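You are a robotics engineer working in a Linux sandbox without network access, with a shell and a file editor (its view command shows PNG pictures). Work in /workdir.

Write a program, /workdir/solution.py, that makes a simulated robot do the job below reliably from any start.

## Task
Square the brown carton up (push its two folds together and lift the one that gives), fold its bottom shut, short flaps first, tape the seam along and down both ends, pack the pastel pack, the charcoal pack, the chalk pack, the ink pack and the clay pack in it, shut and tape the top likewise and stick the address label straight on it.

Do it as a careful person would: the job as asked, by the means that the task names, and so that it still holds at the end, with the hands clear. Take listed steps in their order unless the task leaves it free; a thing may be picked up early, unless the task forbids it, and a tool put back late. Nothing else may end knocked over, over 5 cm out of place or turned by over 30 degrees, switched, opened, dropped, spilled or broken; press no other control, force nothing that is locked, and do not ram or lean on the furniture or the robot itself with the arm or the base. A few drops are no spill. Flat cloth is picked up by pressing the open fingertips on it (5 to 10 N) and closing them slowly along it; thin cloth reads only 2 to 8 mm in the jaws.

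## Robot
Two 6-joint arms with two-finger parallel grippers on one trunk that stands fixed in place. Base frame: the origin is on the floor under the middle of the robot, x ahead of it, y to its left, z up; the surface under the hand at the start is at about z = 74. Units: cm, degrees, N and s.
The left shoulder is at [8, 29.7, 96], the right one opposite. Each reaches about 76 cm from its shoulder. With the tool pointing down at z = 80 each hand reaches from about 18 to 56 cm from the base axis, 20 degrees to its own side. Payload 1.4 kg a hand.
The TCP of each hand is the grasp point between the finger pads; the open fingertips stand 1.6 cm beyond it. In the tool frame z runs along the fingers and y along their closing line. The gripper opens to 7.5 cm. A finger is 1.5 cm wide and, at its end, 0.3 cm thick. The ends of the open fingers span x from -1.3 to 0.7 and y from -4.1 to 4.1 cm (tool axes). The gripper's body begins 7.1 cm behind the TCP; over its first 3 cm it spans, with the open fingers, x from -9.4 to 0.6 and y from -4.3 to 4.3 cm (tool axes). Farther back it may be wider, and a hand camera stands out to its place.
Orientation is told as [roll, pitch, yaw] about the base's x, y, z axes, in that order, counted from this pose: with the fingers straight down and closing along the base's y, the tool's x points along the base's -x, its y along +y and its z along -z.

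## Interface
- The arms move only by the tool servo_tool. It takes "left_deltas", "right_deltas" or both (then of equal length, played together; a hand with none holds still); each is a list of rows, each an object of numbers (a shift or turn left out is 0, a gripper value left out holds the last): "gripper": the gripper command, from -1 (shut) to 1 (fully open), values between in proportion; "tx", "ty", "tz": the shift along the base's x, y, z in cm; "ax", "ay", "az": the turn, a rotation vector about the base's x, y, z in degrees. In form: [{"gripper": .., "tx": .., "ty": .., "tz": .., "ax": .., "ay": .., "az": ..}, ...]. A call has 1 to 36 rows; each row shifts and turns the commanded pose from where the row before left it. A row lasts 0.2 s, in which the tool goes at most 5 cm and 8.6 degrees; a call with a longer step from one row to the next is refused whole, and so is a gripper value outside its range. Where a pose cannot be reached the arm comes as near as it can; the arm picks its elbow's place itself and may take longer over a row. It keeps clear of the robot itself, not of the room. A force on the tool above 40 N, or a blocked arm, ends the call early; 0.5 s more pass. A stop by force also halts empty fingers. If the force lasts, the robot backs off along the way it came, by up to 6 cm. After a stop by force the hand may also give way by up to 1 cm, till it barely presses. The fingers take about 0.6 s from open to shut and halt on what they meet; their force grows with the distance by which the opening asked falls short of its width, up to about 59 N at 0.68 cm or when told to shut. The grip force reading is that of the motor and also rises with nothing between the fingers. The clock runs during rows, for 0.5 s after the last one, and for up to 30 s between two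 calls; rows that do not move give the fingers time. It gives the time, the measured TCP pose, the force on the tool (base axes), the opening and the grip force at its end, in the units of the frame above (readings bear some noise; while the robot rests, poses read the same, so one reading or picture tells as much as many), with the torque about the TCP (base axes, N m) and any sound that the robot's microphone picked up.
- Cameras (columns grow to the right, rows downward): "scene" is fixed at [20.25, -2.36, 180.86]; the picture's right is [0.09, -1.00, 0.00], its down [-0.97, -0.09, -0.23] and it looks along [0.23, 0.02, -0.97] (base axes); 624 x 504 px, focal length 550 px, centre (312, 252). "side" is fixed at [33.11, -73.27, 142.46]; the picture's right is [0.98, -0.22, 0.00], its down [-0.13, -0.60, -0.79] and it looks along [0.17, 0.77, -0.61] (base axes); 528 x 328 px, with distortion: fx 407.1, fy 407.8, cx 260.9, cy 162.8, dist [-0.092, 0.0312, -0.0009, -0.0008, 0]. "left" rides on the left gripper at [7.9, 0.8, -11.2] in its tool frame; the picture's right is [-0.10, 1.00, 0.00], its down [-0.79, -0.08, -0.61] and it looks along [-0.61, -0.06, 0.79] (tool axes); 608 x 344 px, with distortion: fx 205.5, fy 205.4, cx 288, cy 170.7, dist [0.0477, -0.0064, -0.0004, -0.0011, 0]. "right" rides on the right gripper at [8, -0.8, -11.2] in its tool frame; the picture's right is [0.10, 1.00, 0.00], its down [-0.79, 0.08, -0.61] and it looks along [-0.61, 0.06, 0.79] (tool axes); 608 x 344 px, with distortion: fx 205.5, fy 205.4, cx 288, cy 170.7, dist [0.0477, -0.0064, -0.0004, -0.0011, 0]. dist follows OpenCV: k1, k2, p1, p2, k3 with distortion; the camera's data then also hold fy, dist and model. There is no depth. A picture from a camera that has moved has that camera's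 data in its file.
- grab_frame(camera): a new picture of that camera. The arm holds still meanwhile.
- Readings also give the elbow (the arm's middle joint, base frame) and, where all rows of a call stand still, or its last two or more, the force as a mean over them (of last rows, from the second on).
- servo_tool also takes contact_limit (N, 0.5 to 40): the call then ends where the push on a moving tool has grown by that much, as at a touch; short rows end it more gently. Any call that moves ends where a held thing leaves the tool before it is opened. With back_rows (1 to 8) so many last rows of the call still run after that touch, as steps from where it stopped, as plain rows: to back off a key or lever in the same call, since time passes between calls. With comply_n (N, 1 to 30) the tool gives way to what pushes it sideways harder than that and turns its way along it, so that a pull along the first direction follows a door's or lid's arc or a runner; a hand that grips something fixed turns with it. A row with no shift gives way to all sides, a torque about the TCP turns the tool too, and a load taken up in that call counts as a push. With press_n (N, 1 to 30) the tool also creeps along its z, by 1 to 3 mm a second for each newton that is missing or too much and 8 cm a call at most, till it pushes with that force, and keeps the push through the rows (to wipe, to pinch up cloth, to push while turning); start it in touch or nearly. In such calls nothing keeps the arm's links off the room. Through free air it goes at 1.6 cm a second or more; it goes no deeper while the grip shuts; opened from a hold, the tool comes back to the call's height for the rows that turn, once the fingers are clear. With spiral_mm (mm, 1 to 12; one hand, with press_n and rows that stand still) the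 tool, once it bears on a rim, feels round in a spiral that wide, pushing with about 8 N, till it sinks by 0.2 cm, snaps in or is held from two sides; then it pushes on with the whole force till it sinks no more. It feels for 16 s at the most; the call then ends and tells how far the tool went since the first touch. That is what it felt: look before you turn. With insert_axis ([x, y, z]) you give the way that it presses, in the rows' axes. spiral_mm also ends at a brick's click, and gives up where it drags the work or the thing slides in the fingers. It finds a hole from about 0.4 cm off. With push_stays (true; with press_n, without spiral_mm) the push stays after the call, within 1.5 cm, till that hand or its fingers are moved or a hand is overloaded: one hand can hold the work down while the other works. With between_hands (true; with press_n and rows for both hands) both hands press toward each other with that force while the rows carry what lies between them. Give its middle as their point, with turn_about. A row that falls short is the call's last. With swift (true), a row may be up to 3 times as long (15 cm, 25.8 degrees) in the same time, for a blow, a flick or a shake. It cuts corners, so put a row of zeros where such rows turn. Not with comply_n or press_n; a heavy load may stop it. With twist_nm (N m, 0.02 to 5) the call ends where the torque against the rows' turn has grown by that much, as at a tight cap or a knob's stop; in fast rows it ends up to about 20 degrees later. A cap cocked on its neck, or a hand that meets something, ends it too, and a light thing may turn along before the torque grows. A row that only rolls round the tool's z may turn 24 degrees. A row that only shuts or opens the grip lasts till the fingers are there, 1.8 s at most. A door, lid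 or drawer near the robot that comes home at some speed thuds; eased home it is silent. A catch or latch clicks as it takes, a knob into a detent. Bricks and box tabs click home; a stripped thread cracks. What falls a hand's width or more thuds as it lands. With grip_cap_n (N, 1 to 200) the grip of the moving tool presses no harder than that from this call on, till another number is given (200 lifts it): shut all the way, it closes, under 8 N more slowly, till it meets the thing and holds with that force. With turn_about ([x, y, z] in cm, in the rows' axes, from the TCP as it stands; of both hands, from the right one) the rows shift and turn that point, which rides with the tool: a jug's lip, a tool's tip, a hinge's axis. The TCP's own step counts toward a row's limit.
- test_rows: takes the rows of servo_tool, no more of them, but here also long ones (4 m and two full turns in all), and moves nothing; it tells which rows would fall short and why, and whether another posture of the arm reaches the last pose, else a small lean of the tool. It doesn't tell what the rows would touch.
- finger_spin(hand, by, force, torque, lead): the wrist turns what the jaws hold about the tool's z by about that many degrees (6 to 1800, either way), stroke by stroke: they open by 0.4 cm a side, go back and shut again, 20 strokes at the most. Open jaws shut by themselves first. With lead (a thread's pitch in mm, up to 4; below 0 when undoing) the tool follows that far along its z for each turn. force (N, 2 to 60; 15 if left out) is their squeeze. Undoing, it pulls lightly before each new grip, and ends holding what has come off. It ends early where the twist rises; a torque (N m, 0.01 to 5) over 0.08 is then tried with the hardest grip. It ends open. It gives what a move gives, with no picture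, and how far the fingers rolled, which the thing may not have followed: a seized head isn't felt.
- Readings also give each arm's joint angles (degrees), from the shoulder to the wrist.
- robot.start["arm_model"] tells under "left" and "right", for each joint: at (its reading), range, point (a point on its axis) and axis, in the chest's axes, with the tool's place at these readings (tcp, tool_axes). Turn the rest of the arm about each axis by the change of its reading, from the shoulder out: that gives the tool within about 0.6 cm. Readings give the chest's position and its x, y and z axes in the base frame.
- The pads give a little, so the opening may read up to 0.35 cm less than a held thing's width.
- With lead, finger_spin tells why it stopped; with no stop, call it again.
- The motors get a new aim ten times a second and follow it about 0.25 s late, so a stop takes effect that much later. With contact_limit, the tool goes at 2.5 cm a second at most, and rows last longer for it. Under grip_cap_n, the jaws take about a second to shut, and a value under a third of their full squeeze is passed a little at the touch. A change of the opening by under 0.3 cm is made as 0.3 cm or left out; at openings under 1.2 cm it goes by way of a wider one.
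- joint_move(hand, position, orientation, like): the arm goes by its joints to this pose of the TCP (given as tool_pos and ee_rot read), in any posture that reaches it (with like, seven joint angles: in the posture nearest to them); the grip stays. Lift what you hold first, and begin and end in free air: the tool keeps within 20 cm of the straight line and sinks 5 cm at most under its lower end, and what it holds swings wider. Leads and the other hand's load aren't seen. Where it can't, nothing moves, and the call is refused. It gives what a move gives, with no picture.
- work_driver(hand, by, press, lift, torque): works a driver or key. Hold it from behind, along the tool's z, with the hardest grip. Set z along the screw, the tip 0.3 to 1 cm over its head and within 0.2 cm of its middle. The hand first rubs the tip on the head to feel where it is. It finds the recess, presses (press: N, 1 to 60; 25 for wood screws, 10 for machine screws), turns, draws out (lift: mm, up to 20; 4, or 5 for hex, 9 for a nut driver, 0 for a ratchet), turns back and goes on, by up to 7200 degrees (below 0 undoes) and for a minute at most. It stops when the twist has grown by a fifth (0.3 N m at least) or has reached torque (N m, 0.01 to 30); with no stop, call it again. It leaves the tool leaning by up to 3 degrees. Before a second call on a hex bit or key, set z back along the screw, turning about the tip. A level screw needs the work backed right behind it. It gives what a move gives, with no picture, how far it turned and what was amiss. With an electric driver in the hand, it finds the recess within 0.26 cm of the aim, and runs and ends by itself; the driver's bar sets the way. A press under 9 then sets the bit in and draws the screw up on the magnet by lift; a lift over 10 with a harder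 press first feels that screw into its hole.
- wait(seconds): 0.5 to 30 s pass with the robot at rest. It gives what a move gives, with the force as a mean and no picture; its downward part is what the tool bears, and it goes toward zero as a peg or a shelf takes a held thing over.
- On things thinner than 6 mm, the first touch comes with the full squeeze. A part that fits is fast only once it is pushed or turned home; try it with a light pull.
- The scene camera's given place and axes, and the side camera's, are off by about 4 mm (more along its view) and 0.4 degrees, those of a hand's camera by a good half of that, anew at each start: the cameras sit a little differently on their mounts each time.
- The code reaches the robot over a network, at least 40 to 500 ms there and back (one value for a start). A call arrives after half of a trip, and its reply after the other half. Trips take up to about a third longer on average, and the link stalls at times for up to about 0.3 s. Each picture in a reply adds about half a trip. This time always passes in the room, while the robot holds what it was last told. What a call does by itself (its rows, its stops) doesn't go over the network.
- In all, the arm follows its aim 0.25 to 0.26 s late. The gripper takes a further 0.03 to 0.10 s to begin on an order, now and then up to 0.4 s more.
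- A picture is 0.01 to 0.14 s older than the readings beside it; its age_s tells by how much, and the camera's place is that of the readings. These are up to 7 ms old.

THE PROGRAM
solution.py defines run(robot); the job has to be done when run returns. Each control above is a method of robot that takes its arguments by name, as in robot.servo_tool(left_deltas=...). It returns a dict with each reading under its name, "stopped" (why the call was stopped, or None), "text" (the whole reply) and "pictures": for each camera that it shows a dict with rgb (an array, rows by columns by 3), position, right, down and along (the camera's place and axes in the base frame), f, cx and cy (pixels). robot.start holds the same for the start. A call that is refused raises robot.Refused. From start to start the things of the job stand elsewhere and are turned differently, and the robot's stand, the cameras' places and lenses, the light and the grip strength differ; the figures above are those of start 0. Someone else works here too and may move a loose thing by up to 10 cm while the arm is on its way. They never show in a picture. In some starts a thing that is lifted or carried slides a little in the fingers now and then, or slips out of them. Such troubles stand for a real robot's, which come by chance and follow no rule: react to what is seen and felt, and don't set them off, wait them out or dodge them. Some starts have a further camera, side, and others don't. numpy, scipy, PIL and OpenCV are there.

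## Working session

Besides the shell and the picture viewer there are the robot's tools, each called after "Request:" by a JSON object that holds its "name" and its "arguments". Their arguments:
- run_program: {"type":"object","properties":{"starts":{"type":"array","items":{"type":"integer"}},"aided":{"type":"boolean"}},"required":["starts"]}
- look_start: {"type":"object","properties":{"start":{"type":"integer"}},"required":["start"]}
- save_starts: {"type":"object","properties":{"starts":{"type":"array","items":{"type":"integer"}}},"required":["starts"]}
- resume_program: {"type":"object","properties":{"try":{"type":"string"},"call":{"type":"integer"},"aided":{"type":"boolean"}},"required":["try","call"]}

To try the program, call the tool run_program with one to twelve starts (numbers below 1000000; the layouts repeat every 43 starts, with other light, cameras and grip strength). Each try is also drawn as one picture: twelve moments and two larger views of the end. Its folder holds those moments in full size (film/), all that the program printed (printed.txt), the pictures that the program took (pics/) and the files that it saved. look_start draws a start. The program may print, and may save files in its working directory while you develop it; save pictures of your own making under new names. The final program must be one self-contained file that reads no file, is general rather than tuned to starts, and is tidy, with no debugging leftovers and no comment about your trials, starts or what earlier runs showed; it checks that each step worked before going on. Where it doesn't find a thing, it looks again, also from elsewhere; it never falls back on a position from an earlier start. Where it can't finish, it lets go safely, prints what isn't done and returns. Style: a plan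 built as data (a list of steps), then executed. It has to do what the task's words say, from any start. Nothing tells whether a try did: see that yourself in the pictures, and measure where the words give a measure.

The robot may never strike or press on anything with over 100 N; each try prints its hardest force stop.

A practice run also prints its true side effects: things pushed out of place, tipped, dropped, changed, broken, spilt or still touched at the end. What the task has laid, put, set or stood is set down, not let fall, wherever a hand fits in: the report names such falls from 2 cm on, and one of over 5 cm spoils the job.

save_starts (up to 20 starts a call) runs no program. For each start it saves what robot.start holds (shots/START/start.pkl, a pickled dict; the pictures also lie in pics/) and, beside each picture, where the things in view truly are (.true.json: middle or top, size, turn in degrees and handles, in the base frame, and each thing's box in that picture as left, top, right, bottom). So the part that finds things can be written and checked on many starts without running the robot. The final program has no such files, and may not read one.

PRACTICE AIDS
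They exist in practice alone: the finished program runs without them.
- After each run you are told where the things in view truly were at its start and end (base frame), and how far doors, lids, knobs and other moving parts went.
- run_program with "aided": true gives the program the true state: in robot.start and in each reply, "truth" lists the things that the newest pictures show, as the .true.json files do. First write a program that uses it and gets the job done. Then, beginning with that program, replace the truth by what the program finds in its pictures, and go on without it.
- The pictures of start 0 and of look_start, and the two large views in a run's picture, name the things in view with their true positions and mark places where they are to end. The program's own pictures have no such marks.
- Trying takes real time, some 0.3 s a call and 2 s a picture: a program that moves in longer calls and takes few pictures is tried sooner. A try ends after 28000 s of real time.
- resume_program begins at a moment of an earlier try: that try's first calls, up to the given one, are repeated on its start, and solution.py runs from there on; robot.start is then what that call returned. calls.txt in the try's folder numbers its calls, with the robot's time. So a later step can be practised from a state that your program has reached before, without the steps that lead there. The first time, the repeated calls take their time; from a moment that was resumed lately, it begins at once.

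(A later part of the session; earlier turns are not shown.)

```bash
cd /workdir; cat solution.py; wc -l parts/*; ls runs | tail -20; cat dev/dv.py
```

```text
import sys; sys.path.insert(0,'/workdir/dev'); from dv import *
def run(robot):
  with logged():
    g=auto(robot,'118',8); go(g,9,10,patience=0)
    96 parts/p0_head.py
   314 parts/p1_motion.py
   148 parts/p2_sight.py
   197 parts/p3_things.py
   222 parts/p4_job.py
   289 parts/p5_square.py
   288 parts/p6_flaps.py
   248 parts/p7_tape.py
   187 parts/p8_packs.py
   158 parts/p9_plan.py
  2147 total
108_start5
109_start10
110_start10
111_start10
112_start10
113_start10
114_start10
115_start10
116_start10
117_start10
118_start1
118_start11
118_start13
118_start2
118_start22
118_start3
118_start30
118_start7
119_start22
120_start22
"""dev layer: loads the parts into one namespace, adds logging, truth and checkpoints"""
import glob, pickle, os, sys, time
for _f in sorted(glob.glob('/workdir/parts/p*.py')): exec(compile(open(_f).read(),_f,'exec'),globals())
np.set_printoptions(precision=2,suppress=True,linewidth=220)
V=vec
class DRig(Job):
    def __init__(s,robot,n=0):
        Job.__init__(s,robot); s.n=n; s.truth={}; s.k=0; s.heed(robot.start); s.log=[]; s.tag=''
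    def __getstate__(s): return {k:v for k,v in s.__dict__.items() if k!='robot'}
    def heed(s,r):
        for t in r.get('truth') or []: s.truth[t['name']]=t
        if r.get('pictures'):
            s.last={t['name']:t for t in r.get('truth') or []}; s.aided=bool(s.truth)
            if 'scene' in r['pictures'] and s.last:
                c,yaw,_,_=true_carton(s,s.last)
                if c is not None and yaw==yaw: s.true_box=V(*c[:2],yaw)
    def call(s,control,**kw):
        s.n+=1; r=Rig.call(s,control,**kw); s.heed(r)
        for l in r.get('text','').split('\n'):
            if any(w in l.lower() for w in ('sound','heard','micro')): print('   SOUND [%d]'%s.n,l[:200])
        if control=='servo_tool' and 'out of reach' in r['text']: print('   !! [%d]'%s.n,[l[:200] for l in r['text'].split('\n') if 'out of reach' in l])
        elif r.get('stopped') and 'contact_limit' not in kw:
            print('   !! [%d]'%s.n,r['stopped'][:110])
            for h in SIDE: s.show(h)
        return r
    def route(s,h,goal,width,ignore):
        w=Rig.route(s,h,goal,width,ignore); q=np.array([np.interp(np.linspace(0,3,31),range(4),j) for j in w.T]).T; c=s.clearance(h,q,width,ignore)
        if c[3:-3].min()<2: print('   route',h,'[%d] clearance'%s.n,c[::3].round(1))
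        return w
    def show(s,h,tag=''):
        p,R=s.pose(h); q,m=inverse(h,*s.aim[h])
        print(f"[{s.n}] {tag} {h[0]} t{s.reading['clock']} p{p.round(1)} e{(p-s.aim[h][0]).round(1)} r{turn_between(s.aim[h][1],R).round(0)} m{m:.0f} F{s.force(h)} w{s.width(h)}")
    def pic(s,cam,name=''):
        r=s.call('grab_frame',camera=cam); P=r['pictures'][cam]; s.k+=1; name=f'p{s.k:03d}_{name}_{cam}'
        cv2.imwrite(name+'.png',P['rgb'][:,:,::-1])
        pickle.dump(dict(P=P,r={k:v for k,v in s.reading.items() if k not in('pictures','arm_model')},truth=r.get('truth'),aim=dict(s.aim),errors=s.errors,places=dict(s.places),n=s.n),open(name+'.pkl','wb'))
        return P
    def picture(s,camera): return s.pic(camera,s.tag)
    def save(s,name,extra=None):
        pickle.dump((s,extra),open(f'ck_{name}.pkl','wb')); print('CHECKPOINT',name,'call',s.n,'t',s.reading['clock'])
    def box(s,tag='',cam='scene'):
        r=s.call('grab_frame',camera=cam); T={t['name']:t for t in r['truth']}
        W={k:V(*T[n]['centre']) for k,n in (('f','brown carton'),('b','brown carton back wall'),('l','brown carton left wall'),('r','brown carton right wall')) if n in T}
        ax=[T[n]['axis'] for n in T if n.endswith('wall')]
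        fl=' '.join('%s%s%d'%(k[13],k.split()[3][0],round(t['now'])) for k,t in sorted(T.items()) if k.endswith('flap') and abs(t['now'])>1.5)
        c=(W['f']+W['b'])/2 if 'f' in W and 'b' in W else (W['l']+W['r'])/2 if 'l' in W and 'r' in W else None
        yaw=T['brown carton']['yaw']%180 if 'brown carton' in T else None
        if tag is not None: print(tag,'c',None if c is None else c.round(1),'yaw',yaw,'axis',ax[:1],'shear',s.truth['brown carton left wall']['now'],fl,'F',s.force('left').round(),s.force('right').round())
        return c,yaw
    def world(s):
        for k,t in s.truth.items():
            if k.endswith('pack') or k in('red tape gun','label feeder'):
                s.solids[k.split()[-2] if 'gun' not in k else 'gun']=block(t['centre'],V(*t['size'])/2,turn(Z,t['yaw']))
def old(robot,path):
    sys.path.insert(0,'/workdir/dev'); o=pickle.load(open('/workdir/runs/'+path,'rb'))
    s=DRig.__new__(DRig); s.robot=type('R',(),{'start':o.r}); Rig.__init__(s,s.robot); s.robot=robot; s.aim=dict(o.cmd); s.n=o.n; s.truth=o.truth; s.k=0; return s
def resume(robot,path):
    s,extra=pickle.load(open('/workdir/runs/'+path,'rb')); s.robot=robot; s.k=0; s.__dict__.setdefault('sounds',''); s.__dict__.setdefault('adrift',set()); s.__dict__.setdefault('loosened',False); s.solids.pop('mount',0); s.solids.pop('mast',0); s.solids.update(BODY); return s,extra
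import contextlib, traceback
@contextlib.contextmanager
def logged():
    with open('log.txt','w',buffering=1) as f, contextlib.redirect_stdout(f):
        try: yield
        except Exception: traceback.print_exc(file=f)
def true_place(g,k):
    t=g.truth.get({'label':'address label','gun':'red tape gun','flat':'brown carton'}.get(k,k+' pack'))
    if t is None: return None
    if k=='gun': return V(*t['handles'][0][:2],t['yaw'])
    if k=='flat': return V(*(V(*t['centre'])+7.5*V(cos(t['yaw']),sin(t['yaw']),0))[:2],t['yaw']+180)
    return V(*t['centre'][:2],t['yaw']+90)
def err(g,k,p=None):
    t=true_place(g,k); p=g.places.get(k) if p is None else p
    return None if t is None or p is None else V(*(p-t)[:2],wrap(p[2]-t[2],180)).round(1)
def true_carton(g,T):
    W={k:V(*T[n]['centre']) for k,n in (('f','brown carton'),('b','brown carton back wall'),('l','brown carton left wall'),('r','brown carton right wall')) if n in T}
    c=(W['f']+W['b'])/2 if 'f' in W and 'b' in W else (W['l']+W['r'])/2 if 'l' in W and 'r' in W else None
    sh=g.truth.get('brown carton left wall',{}).get('now',90); yaw=T['brown carton']['yaw']%180 if 'brown carton' in T else np.nan
    fl=' '.join('%s%s%d'%(k[13],k.split()[3][0],round(t['now'])) for k,t in sorted(T.items()) if k.endswith('flap') and abs(t['now'])>2.5)
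    return c,yaw,sh,fl
class Stop(BaseException): pass
def go(g,first=0,until=99,patience=99):
    g.until,g.patience,g.troubles=until,patience,0
    try: print("UNDONE",execute(g,first))
    except Stop: pass
def fmt(a): return '%.1f'%a if isinstance(a,(float,np.floating)) else str(a.round(1)) if isinstance(a,np.ndarray) else str([fmt(x) for x in a]).replace("'",'') if isinstance(a,(list,tuple)) else str(a)
def dbg(g,*a):
    if not isinstance(g,DRig): return
    if a[0]=='step': g.tag='s%02d'%a[1]; print('=====',a[1],PLAN[a[1]][0]); return
    if a[0]=='done':
        g.save('%02d'%a[1])
        if a[1]>=getattr(g,'until',99): raise Stop()
        return
    if a[0]=='trouble':
        t=traceback.extract_tb(sys.exc_info()[2]); print('TROUBLE [%d]'%g.n,type(sys.exc_info()[1]).__name__,' > '.join('%s:%d'%(f.name,f.lineno) for f in t[1:])); g.troubles=getattr(g,'troubles',0)+1
        if g.troubles>getattr(g,'patience',99): print(sys.exc_info()[1]); raise Stop()
        return
    key=a[-1] if isinstance(a[-1],str) and a[-1] in('truth','roller','pack','label','gun','slide') and len(a)>1 else None; s=' '.join(fmt(x) for x in (a[:-1] if key else a)); x=''
    try:
        if a[0] in('seek','seek near') and a[2] is not None:
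            if a[1] in('carton','tube'):
                c,yaw,sh,fl=true_carton(g,g.last)
                if c is not None: x='err %s shear %d %s'%(fmt(V(*(a[2][:2]-c[:2]),wrap(a[2][2]-yaw,180))),sh,fl)
            elif a[1] in('label','gun','flat',*PACKS): x='err %s'%err(g,a[1],a[2])
        if key and g.aided:
            g.call('grab_frame',camera='right' if key in('roller','gun') else 'scene'); T=g.last
            if key=='truth': c,yaw,sh,fl=true_carton(g,T); x='| c %s yaw %.0f shear %.0f %s'%(fmt(c),yaw,sh,fl)
            if key=='roller' and 'red tape gun' in T:
                p=g.true_box; t,B=axes(p); G=T['red tape gun']; H=V(*G['handles'][0])-V(*p[:2],g.crease+LID); d=V(*G['centre'])-V(*G['handles'][0])
                z=complex(d@t,d[2]); z=z/abs(z)*np.sqrt(max(9.51**2-(d@B)**2,1))*np.exp(1j*np.radians(18.9))*23.76/9.51
                x='| true '+fmt(V(H@t+z.real,H[2]+z.imag,H@B+2.5*d@B,np.degrees(np.angle(-z))-8.47))
            if key=='gun':
                G=T['red tape gun']; P=compose(g.pose('right'),undo(g.grasp)); H=(V(*G['handles'][0])-P[0])@P[1]; C=(V(*G['centre'])-P[0])@P[1]; x='| handle %s centre-handle %s'%(fmt(H),fmt(C-H))
            if key=='slide':
                g.call('grab_frame',camera='left'); t=g.truth[a[1]+' pack']; x='| %s yaw %d tilt %d'%(fmt(V(*t['centre'])),t['yaw']+90,t['tilt'])
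            if key in('pack','label'):
                if key=='pack': g.call('grab_frame',camera='left')
                t=g.truth[a[1]+' pack' if key=='pack' else 'address label']; p=g.true_box; A,B=axes(p); d=V(*t['centre'])-V(*p[:2],0)
                x='| s %.1f b %.1f z %s yaw %d tilt %d'%(d@A,d@B,t['foot_top_z'],wrap(t['yaw']+90-p[2],180),t['tilt'])
        if key=='roller': x+=' F '+fmt(g.force('right'))
    except Exception as e: x='?'+repr(e)
    print('[%d t%d]'%(g.n,g.reading['clock']),s,x)
del run
def run_plan(g,first=0,last=99):
    """dev executor: no retries, a checkpoint after each step"""
    for i,(words,step,*args) in list(enumerate(PLAN))[first:last+1]:
        g.tag='s%02d'%i; print('=====',i,words); step(g,*args); g.save('%02d'%i)
def auto(robot,run,ck):
    return resume(robot,'%s_%s/ck_%02d.pkl'%(run,os.path.basename(os.getcwd()).split('_')[1],ck))[0]
```

```bash
cd /workdir; cat parts/p0* parts/p1*
```

```text
"""Squares up, tapes, packs, shuts and labels the brown carton.

Lengths are in cm, angles in degrees and forces in N, in the robot's base frame.
A pose is a pair (point, rotation matrix).
"""
import re

import cv2
import numpy as np
from scipy.ndimage import distance_transform_edt, map_coordinates
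from scipy.optimize import minimize
from scipy.spatial.transform import Rotation

X, Y, Z = np.eye(3)
DOWN = np.diag([-1.0, 1.0, -1.0])
SIDE = {"left": 1, "right": -1}
UNMOVED = (np.zeros(3), np.eye(3))
TABLE = 74.0


class Failed(Exception):
    """A step did not work. It tells how many steps back the work has to be taken up again."""

    def __init__(self, words, back=0):
        super().__init__(words)
        self.back = back


def vec(*values):
    return np.array(values, float)


def norm(v):
    return np.linalg.norm(v, axis=-1)


def unit(v):
    return v / norm(v)[..., None]


def sin(degrees):
    return np.sin(np.radians(degrees))


def cos(degrees):
    return np.cos(np.radians(degrees))


def heading(v):
    return np.degrees(np.arctan2(v[..., 1], v[..., 0]))


def wrap(degrees, period=360):
    return (degrees + period / 2) % period - period / 2


def turn(axis, degrees):
    return Rotation.from_rotvec(np.multiply.outer(np.radians(degrees), unit(axis))).as_matrix()


def turn_between(a, b):
    return Rotation.from_matrix(b @ a.T).as_rotvec(degrees=True)


def frame(z, x):
    """The rotation whose z axis is z and whose x axis is nearest to x."""
    z = unit(z)
    y = unit(np.cross(z, x))
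    return np.stack([np.cross(y, z), y, z], -1)


def at_height(point, z):
    return vec(point[0], point[1], z)


def shifted(pose, by):
    return pose[0] + by, pose[1]


def backed(pose, by):
    """The pose drawn back along its fingers."""
    return pose[0] - by * pose[1][:, 2], pose[1]


def compose(outer, inner):
    return outer[0] + outer[1] @ inner[0], outer[1] @ inner[1]


def undo(pose):
    return -pose[0] @ pose[1], pose[1].T


def placing(spot, point, rotation):
    """The pose that puts a spot given in tool axes on a point."""
    return point - rotation @ spot, rotation


# ---------------------------------------------------------------- the arms

UPPER_ARM, FOREARM, WRIST, HAND, HAND_OFFSET, ELBOW_KINK = 26.4, 25.22, 7.4, 16.63, 4.4, 13.76
JOINT_LOW, JOINT_HIGH = vec(-148, -88, 27, -88, 2, -118), vec(173, 118, 175, 88, 178, 118)
JOINT_STIFFNESS = vec(80, 80, 80, 10, 10, 10) * 100
OPEN, NO_LOAD = 7.5, np.zeros((0, 4))


def arm_base(hand):
    return vec(6, 30 * SIDE[hand], 96)


def forward(hand, q):
    """Tool point, tool axes and the chain shoulder, elbow, wrist, hand for joint angles (..., 6)."""
    s = SIDE[hand]
    q1, q2, q3, q4, q5, q6 = (q[..., i, None] for i in range(6))
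    out = cos(q1) * X - s * sin(q1) * Y
    side = np.cross(Z, out)
    shoulder = arm_base(hand) + 2 * out
    elbow = shoulder + UPPER_ARM * (sin(q2) * out + cos(q2) * Z)
    wrist = elbow + FOREARM * (sin(q2 + q3 - ELBOW_KINK) * out + cos(q2 + q3 - ELBOW_KINK) * Z)
    link = sin(q2 + q3 + q4) * out + cos(q2 + q3 + q4) * Z
    root = wrist + WRIST * link
    z = sin(q5) * link - s * cos(q5) * side
    across = sin(q5) * side + s * cos(q5) * link
    y = cos(q6) * across - s * sin(q6) * np.cross(z, across)
    x = np.cross(y, z)
    return root + HAND * z + HAND_OFFSET * x, np.stack([x, y, z], -1), (shoulder, elbow, wrist, root)


def inverse(hand, point, rotation):
    """Joint angles for poses, and their margin in degrees; an arm near full stretch has little margin, too."""
    s = SIDE[hand]
    x, y, z = (rotation[..., i] for i in range(3))
    d = point - HAND * z - HAND_OFFSET * x - arm_base(hand)
    out = unit(d * (1, 1, 0))
    side = np.cross(Z, out)
    swing = np.degrees(np.arcsin(np.clip((z * side).sum(-1), -1, 1)))
    pitch = np.degrees(np.arctan2(-z[..., 2], (z * out).sum(-1)))
    link = cos(pitch)[..., None] * out - sin(pitch)[..., None] * Z
    u, v = (d * out).sum(-1) - 2 - WRIST * cos(pitch), d[..., 2] + WRIST * sin(pitch)
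    span = np.hypot(u, v)
    bend = np.degrees(np.arccos(np.clip((span ** 2 - UPPER_ARM ** 2 - FOREARM ** 2) / (2 * UPPER_ARM * FOREARM), -1, cos(14.5))))
    q2 = np.degrees(np.arctan2(u, v) - np.arctan2(FOREARM * sin(bend), UPPER_ARM + FOREARM * cos(bend)))
    q3 = bend + ELBOW_KINK
    across = cos(swing)[..., None] * side - sin(swing)[..., None] * link
    roll = np.degrees(np.arctan2((np.cross(across, y) * z).sum(-1), (across * y).sum(-1)))
    q = np.stack([-s * heading(d), q2, q3, pitch - q2 - q3 + 90, 90 + s * swing, -s * roll], -1)
    slack = UPPER_ARM + FOREARM - span
    return q, np.minimum(np.minimum(q - JOINT_LOW, JOINT_HIGH - q).min(-1), 2.5 * (slack - 0.4))


def stacked(poses):
    return np.array([pose[0] for pose in poses]), np.array([pose[1] for pose in poses])


def truly(hand, q, errors):
    """The pose of an arm that reads these joint angles, given the errors of its six joints and of its place."""
    return shifted(forward(hand, q + errors[:6]), errors[6:])


def told(hand, points, rotations, errors):
    """The joint angles that an arm with these errors reads at true poses."""
    return inverse(hand, points - errors[6:], rotations)[0] - errors[:6]


def commands(hand, poses, errors):
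    """What to ask of an arm with these errors; at a joint's limit, the tool's turn gives way."""
    points, rotations = stacked(poses)
    for _ in range(3):
        q = np.clip(told(hand, points, rotations, errors), JOINT_LOW + 1, JOINT_HIGH - 1)
        rotations = truly(hand, q, errors)[1]
    return list(zip(*forward(hand, q)[:2]))


def pushing(hand, pose, spot, force):
    """The aim with which the soft joints bring a spot of the tool to bear with this force at this pose."""
    q = inverse(hand, *pose)[0]
    point, rotation, _ = forward(hand, q + np.vstack([np.zeros(6), 0.01 * np.eye(6)]))
    spots = point + rotation @ spot
    torque = (spots[1:] - spots[0]) @ force / np.radians(0.01)
    return forward(hand, np.clip(q + np.degrees(torque / JOINT_STIFFNESS), JOINT_LOW + 1, JOINT_HIGH - 1))[:2]


def bearing(hand, spot, point, rotation, force):
    """The aim with which a spot of the tool bears on a point with this force."""
    return pushing(hand, placing(spot, point, rotation), spot, force)


def hand_balls(width):
    """Balls (x, y, z, radius) in tool axes that fill the gripper and its camera."""
    finger = [(-0.3, 0.2, 1.0, 0.6), (-0.6, 0.3, -0.8, 1.0), (-2.2, 0.3, -1.0, 0.7), (-0.8, 0.7, -3.2, 1.3),
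              (-3.8, 0.5, -3.4, 1.2), (-1.0, 0.9, -5.8, 1.5), (-4.0, 0.8, -5.8, 1.5), (-6.6, 0.6, -6.0, 1.3)]
    balls = [(x, s * (y + width / 2), z, r) for x, y, z, r in finger for s in (-1, 1)]
    balls += [(x, y, -8.8, 1.8) for x in (-1.2, -4.4, -7.6) for y in (-3, 0, 3)]
    balls += [(-4.4, 0, -12.5, 3.3), (1.5, 0, -12, 1.0), (4.5, 0, -12, 1.0), (8.5, 0, -12.2, 2.0)]
    return np.array(balls)


def arm_balls(hand, q, balls):
    """Centres (..., n, 3) and radii (n) of the balls of a whole arm."""
    point, rotation, (shoulder, elbow, wrist, root) = forward(hand, q)
    motor = root + 5.2 * np.cross(unit(root - wrist), unit(np.cross(Z, wrist - arm_base(hand))))
    links = [elbow + f * (wrist - elbow) for f in (0, 0.25, 0.5, 0.75, 1)] + [root, motor, (shoulder + elbow) / 2]
    tool = point[..., None, :] + balls[:, :3] @ np.swapaxes(rotation, -1, -2)
    return np.concatenate([np.stack(links, -2), tool], -2), np.r_[5, 4, 3.6, 3.6, 4, 4, 3.4, 4.5, balls[:, 3]]


def block(centre, half, rotation=np.eye(3)):
    return vec(*centre), rotation, vec(*half)


def block_distance(solid, points):
    centre, rotation, half = solid
    d = np.abs((points - centre) @ rotation) - half
    return norm(np.maximum(d, 0)) + np.minimum(d.max(-1), 0)


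BODY = {"body plate": block((-4, 0, 82.5), (20.5, 45, 3.7)), "body mast": block((-4.4, 0, 130), (2.5, 2.5, 45)),
        **{f"body {hand}": block(arm_base(hand) - 4 * Z, (5, 4.5, 7.2)) for hand in SIDE}}


def body_gap(hand, q, balls):
    """The least gap between an arm and the robot's body, or between its hand and its own upper arm."""
    centres, radii = arm_balls(hand, q, balls)
    shoulder, elbow = (point[..., None, :] for point in forward(hand, q)[2][:2])
    tool = centres[..., -len(balls):, :] - shoulder
    share = np.clip((tool * (elbow - shoulder)).sum(-1, keepdims=True) / UPPER_ARM ** 2, 0, 1)
    gaps = [block_distance(solid, centres) - radii for solid in BODY.values()]
    return np.concatenate(gaps + [norm(tool - share * (elbow - shoulder)) - balls[:, 3] - 3.3], -1).min(-1)


def part_way(a, b, share):
    return a[0] + share * (b[0] - a[0]), Rotation.from_rotvec(share * turn_between(a[1], b[1]), degrees=True).as_matrix() @ a[1]


class Rig:
    """Moves the arms, and knows what they must keep clear of."""

    def __init__(self, robot):
        self.robot, self.reading, self.sounds = robot, robot.start, ""
        self.adrift = set()
        self.errors = dict.fromkeys(SIDE, np.zeros(9))
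        self.aim, self.asked = ({hand: self.read_pose(hand) for hand in SIDE} for _ in range(2))
        self.held, self.load = dict.fromkeys(SIDE), dict.fromkeys(SIDE, NO_LOAD)
        self.solids = {"table": block((80, 0, TABLE - 5), (70, 120, 5)), **BODY}
        self.random = np.random.default_rng(0)

    def read_pose(self, hand):
        rotation = Rotation.from_euler("xyz", self.reading[hand + "_ee_rot"], degrees=True).as_matrix()
        return vec(*self.reading[hand + "_tool_pos"]), rotation @ DOWN

    def corrected(self, hand, pose):
        return truly(hand, inverse(hand, *pose)[0], self.errors[hand])

    def pose(self, hand):
        return self.corrected(hand, self.read_pose(hand))

    def spot(self, hand, spot):
        point, rotation = self.pose(hand)
        return point + rotation @ spot

    def width(self, hand):
        return self.reading[hand + "_width"]

    def force(self, hand):
        return vec(*self.reading[hand + "_force"])

    def hold(self, hand, name, balls=NO_LOAD):
        """Keeps what a hand carries, and its bulk as balls in tool axes."""
        self.held[hand], self.load[hand] = name, balls

    def call(self, control, **arguments):
        reply = getattr(self.robot, control)(**arguments)
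        self.sounds += "".join(line for line in reply["text"].splitlines() if "heard" in line)
        if "left_tool_pos" in reply:
            self.reading = reply
        return reply

    def wait(self, seconds):
        self.call("wait", seconds=seconds)

    def rows(self, hand, path):
        """The rows that lead a hand through poses, and what it has been asked after each."""
        rows, asked = [], [self.asked[hand]]
        for pose in commands(hand, path, self.errors[hand]):
            shift, spin = pose[0] - asked[-1][0], turn_between(asked[-1][1], pose[1])
            share = 1 / max(1, norm(shift) / 4.95, norm(spin) / 8.5)
            rows.append(dict(zip(("tx", "ty", "tz", "ax", "ay", "az"), (share * np.r_[shift, spin]).round(4).tolist())))
            asked.append(part_way(asked[-1], pose, share))
        return rows, asked[1:]

    def play(self, paths, widths=None, hold=0, may_stop=False, **options):
        """Runs the hands through lists of poses, a row each. Where they may stop, it tells why they did.

        A hand that grazes the edge of its reach goes on from there.
        """
        count, done, lost = max(len(path) for path in paths.values()) + hold, 0, 0
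        paths = {hand: path + path[-1:] * (count - len(path)) for hand, path in paths.items()}
        while done < count:
            parts = {hand: self.rows(hand, path[done:done + 36]) for hand, path in paths.items()}
            for hand, width in (widths or {}).items():
                parts[hand][0][0]["gripper"] = float(np.clip(2 * width / OPEN - 1, -1, 1))
            reply = self.call("servo_tool", **{hand + "_deltas": rows for hand, (rows, _) in parts.items()}, **options)
            short = re.search(r"(left|right) hand out of reach.*?row (\d+):.*?short by ([\d.]+) cm", reply["text"])
            played, stop = int(short[2]) if short else min(36, count - done), reply["stopped"]
            done += played
            for hand, (_, asked) in parts.items():
                self.aim[hand], self.asked[hand] = (self.pose(hand), self.read_pose(hand)) if stop else (paths[hand][done - 1], asked[played - 1])
            if short and not stop:
                self.adrift.add(short[1])
                lost += float(short[3]) + 0.2
                stop = "out of reach" if lost > 3 else None
            if stop and not may_stop:
                raise Failed(f"the move was stopped: {stop}")
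            if stop:
                return stop
        return None

    def rejoin(self, hand):
        """Brings a hand that has fallen short back to where it was asked to be; it has to be in free air."""
        if hand in self.adrift:
            point, rotation = self.asked[hand]
            self.call("joint_move", hand=hand, position=point.tolist(), like=self.reading[hand + "_joint angles"],
                      orientation=Rotation.from_matrix(rotation @ DOWN).as_euler("xyz", degrees=True).tolist())
            self.adrift.remove(hand)

    def follow(self, ways, speed=3.0, spin=7.0, **options):
        """Moves the hands together on straight lines through lists of poses."""
        paths = {hand: [self.aim[hand]] for hand in ways}
        for goals in zip(*ways.values()):
            count = 1
            for hand, goal in zip(ways, goals):
                last = paths[hand][-1]
                joints = np.abs(inverse(hand, *goal)[0] - inverse(hand, *last)[0]).max()
                count = max(count, norm(goal[0] - last[0]) / speed, norm(turn_between(last[1], goal[1])) / spin, joints / 9)
            for hand, goal in zip(ways, goals):
                last = paths[hand][-1]
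                paths[hand] += [part_way(last, goal, share) for share in np.linspace(0, 1, int(count + 1.9999))[1:]]
        return self.play({hand: path[1:] for hand, path in paths.items()}, **options)

    def line(self, hand, *poses, width=None, **options):
        return self.follow({hand: poses}, widths=None if width is None else {hand: width}, **options)

    def shift(self, hand, by, **options):
        return self.line(hand, shifted(self.aim[hand], by), **options)

    def grip(self, hand, width, **options):
        if self.line(hand, self.aim[hand], width=width, hold=3, may_stop=True, **options):
            self.wait(0.5)

    def settle(self, hand, point, within=0.2, tries=2):
        """Takes out what friction and load leave between the tool and a point."""
        for _ in range(tries):
            error = point - self.pose(hand)[0]
            if norm(error) > within:
                self.shift(hand, error, hold=1)

    def clearance(self, hand, q, width=None, ignore=(), other=True):
        """The least gap between an arm, with its load, and the solids and the other arm."""
        balls = np.vstack([hand_balls(self.width(hand) if width is None else width), self.load[hand]])
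        centres, radii = arm_balls(hand, q, balls)
        gaps = [(block_distance(solid, centres) - radii).min(-1) for name, solid in self.solids.items()
                if not name.startswith(ignore)]
        gaps.append(body_gap(hand, told(hand, *forward(hand, q)[:2], self.errors[hand]), balls[:len(hand_balls(0))]) - 0.7)
        if other:
            far = "right" if hand == "left" else "left"
            balls = np.vstack([hand_balls(self.width(far)), self.load[far]])
            others, sizes = arm_balls(far, inverse(far, *self.pose(far))[0], balls)
            squares = (centres ** 2).sum(-1)[..., None] + (others ** 2).sum(-1) - 2 * centres @ others.T
            gaps.append((np.sqrt(np.maximum(squares, 0)) - radii[:, None] - sizes).min((-1, -2)) - 1)
        return np.min(gaps, 0)

    def route(self, hand, goal, width, ignore):
        """Joint angles through which an arm gets to a pose with room to spare."""
        (start, _), (end, margin) = inverse(hand, *self.aim[hand]), inverse(hand, *goal)
        if margin < 0:
            raise Failed(f"the {hand} arm cannot reach {goal[0].round()}")
        ends = self.clearance(hand, np.array([start, end]), width, ignore)
        f = np.linspace(0, 1, 25)
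        wanted = np.minimum(3, np.minimum(ends[0] - 0.3 + 8 * f, ends[1] - 0.3 + 8 * (1 - f)))
        mix = np.array([np.interp(f, (0, 1 / 3, 2 / 3, 1), row) for row in np.eye(4)]).T
        best, cost, spread = start + np.linspace(0, 1, 4)[:, None] * (end - start), np.inf, 0
        for spread in (0, 15, 25, 25, 15, 30, 10, 20, 10, 30, 10, 5):
            ways = best + np.zeros((60 if spread else 1, 1, 1))
            ways[:, 1:3] += spread * self.random.normal(size=(len(ways), 1, 6)) * (0.7, 1, 1, 1, 1, 0.5)
            ways[:, 1:3] += spread * self.random.normal(size=(len(ways), 2, 6)) * 0.4
            ways[:, 1:3] = np.clip(ways[:, 1:3], JOINT_LOW + (5, 60, 32, 2, 8, 0), JOINT_HIGH - (5, 5, 4, 2, 8, 0))
            lack = np.maximum(wanted - self.clearance(hand, mix @ ways, width, ignore), 0).max(-1)
            costs = 400 * lack + np.abs(np.diff(ways, axis=1)).max(-1).sum(-1)
            if costs.min() < cost:
                best, cost, short = ways[costs.argmin()], costs.min(), lack[costs.argmin()]
            if short < 0.2:
                break
        if short > 2:
            raise Failed(f"the {hand} arm finds no free way to {goal[0].round()}")
        return best

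    def travel(self, hand, goal, width=None, ignore=(), speed=4.6, spin=8.0, hold=0):
        """Moves a hand through free air, round what is in the way."""
        way = self.route(hand, goal, None if width is None else max(width, self.width(hand)), ignore)
        f = np.linspace(0, 3, 241)
        q = np.array([np.interp(f, range(4), joint) for joint in way.T]).T
        points, rotations, _ = forward(hand, q)
        spins = Rotation.from_matrix(rotations[1:] @ np.swapaxes(rotations[:-1], 1, 2)).magnitude()
        rows = np.max([norm(np.diff(points, axis=0)) / speed, np.degrees(spins) / spin, np.abs(np.diff(q, axis=0)).max(1) / 10], 0)
        rows = np.r_[0, np.cumsum(rows * np.interp(f[1:], (0, 0.3, 2.6, 3), (1.6, 1, 1, 1.8)) + 1e-6)]
        marks = np.interp(np.linspace(0, rows[-1], int(rows[-1]) + 2)[1:], rows, f)
        points, rotations, _ = forward(hand, np.array([np.interp(marks, range(4), joint) for joint in way.T]).T)
        self.play({hand: list(zip(points, rotations))}, None if width is None else {hand: width}, hold)
        if self.clearance(hand, way[-1], width, ignore) > 2:
            self.rejoin(hand)
```

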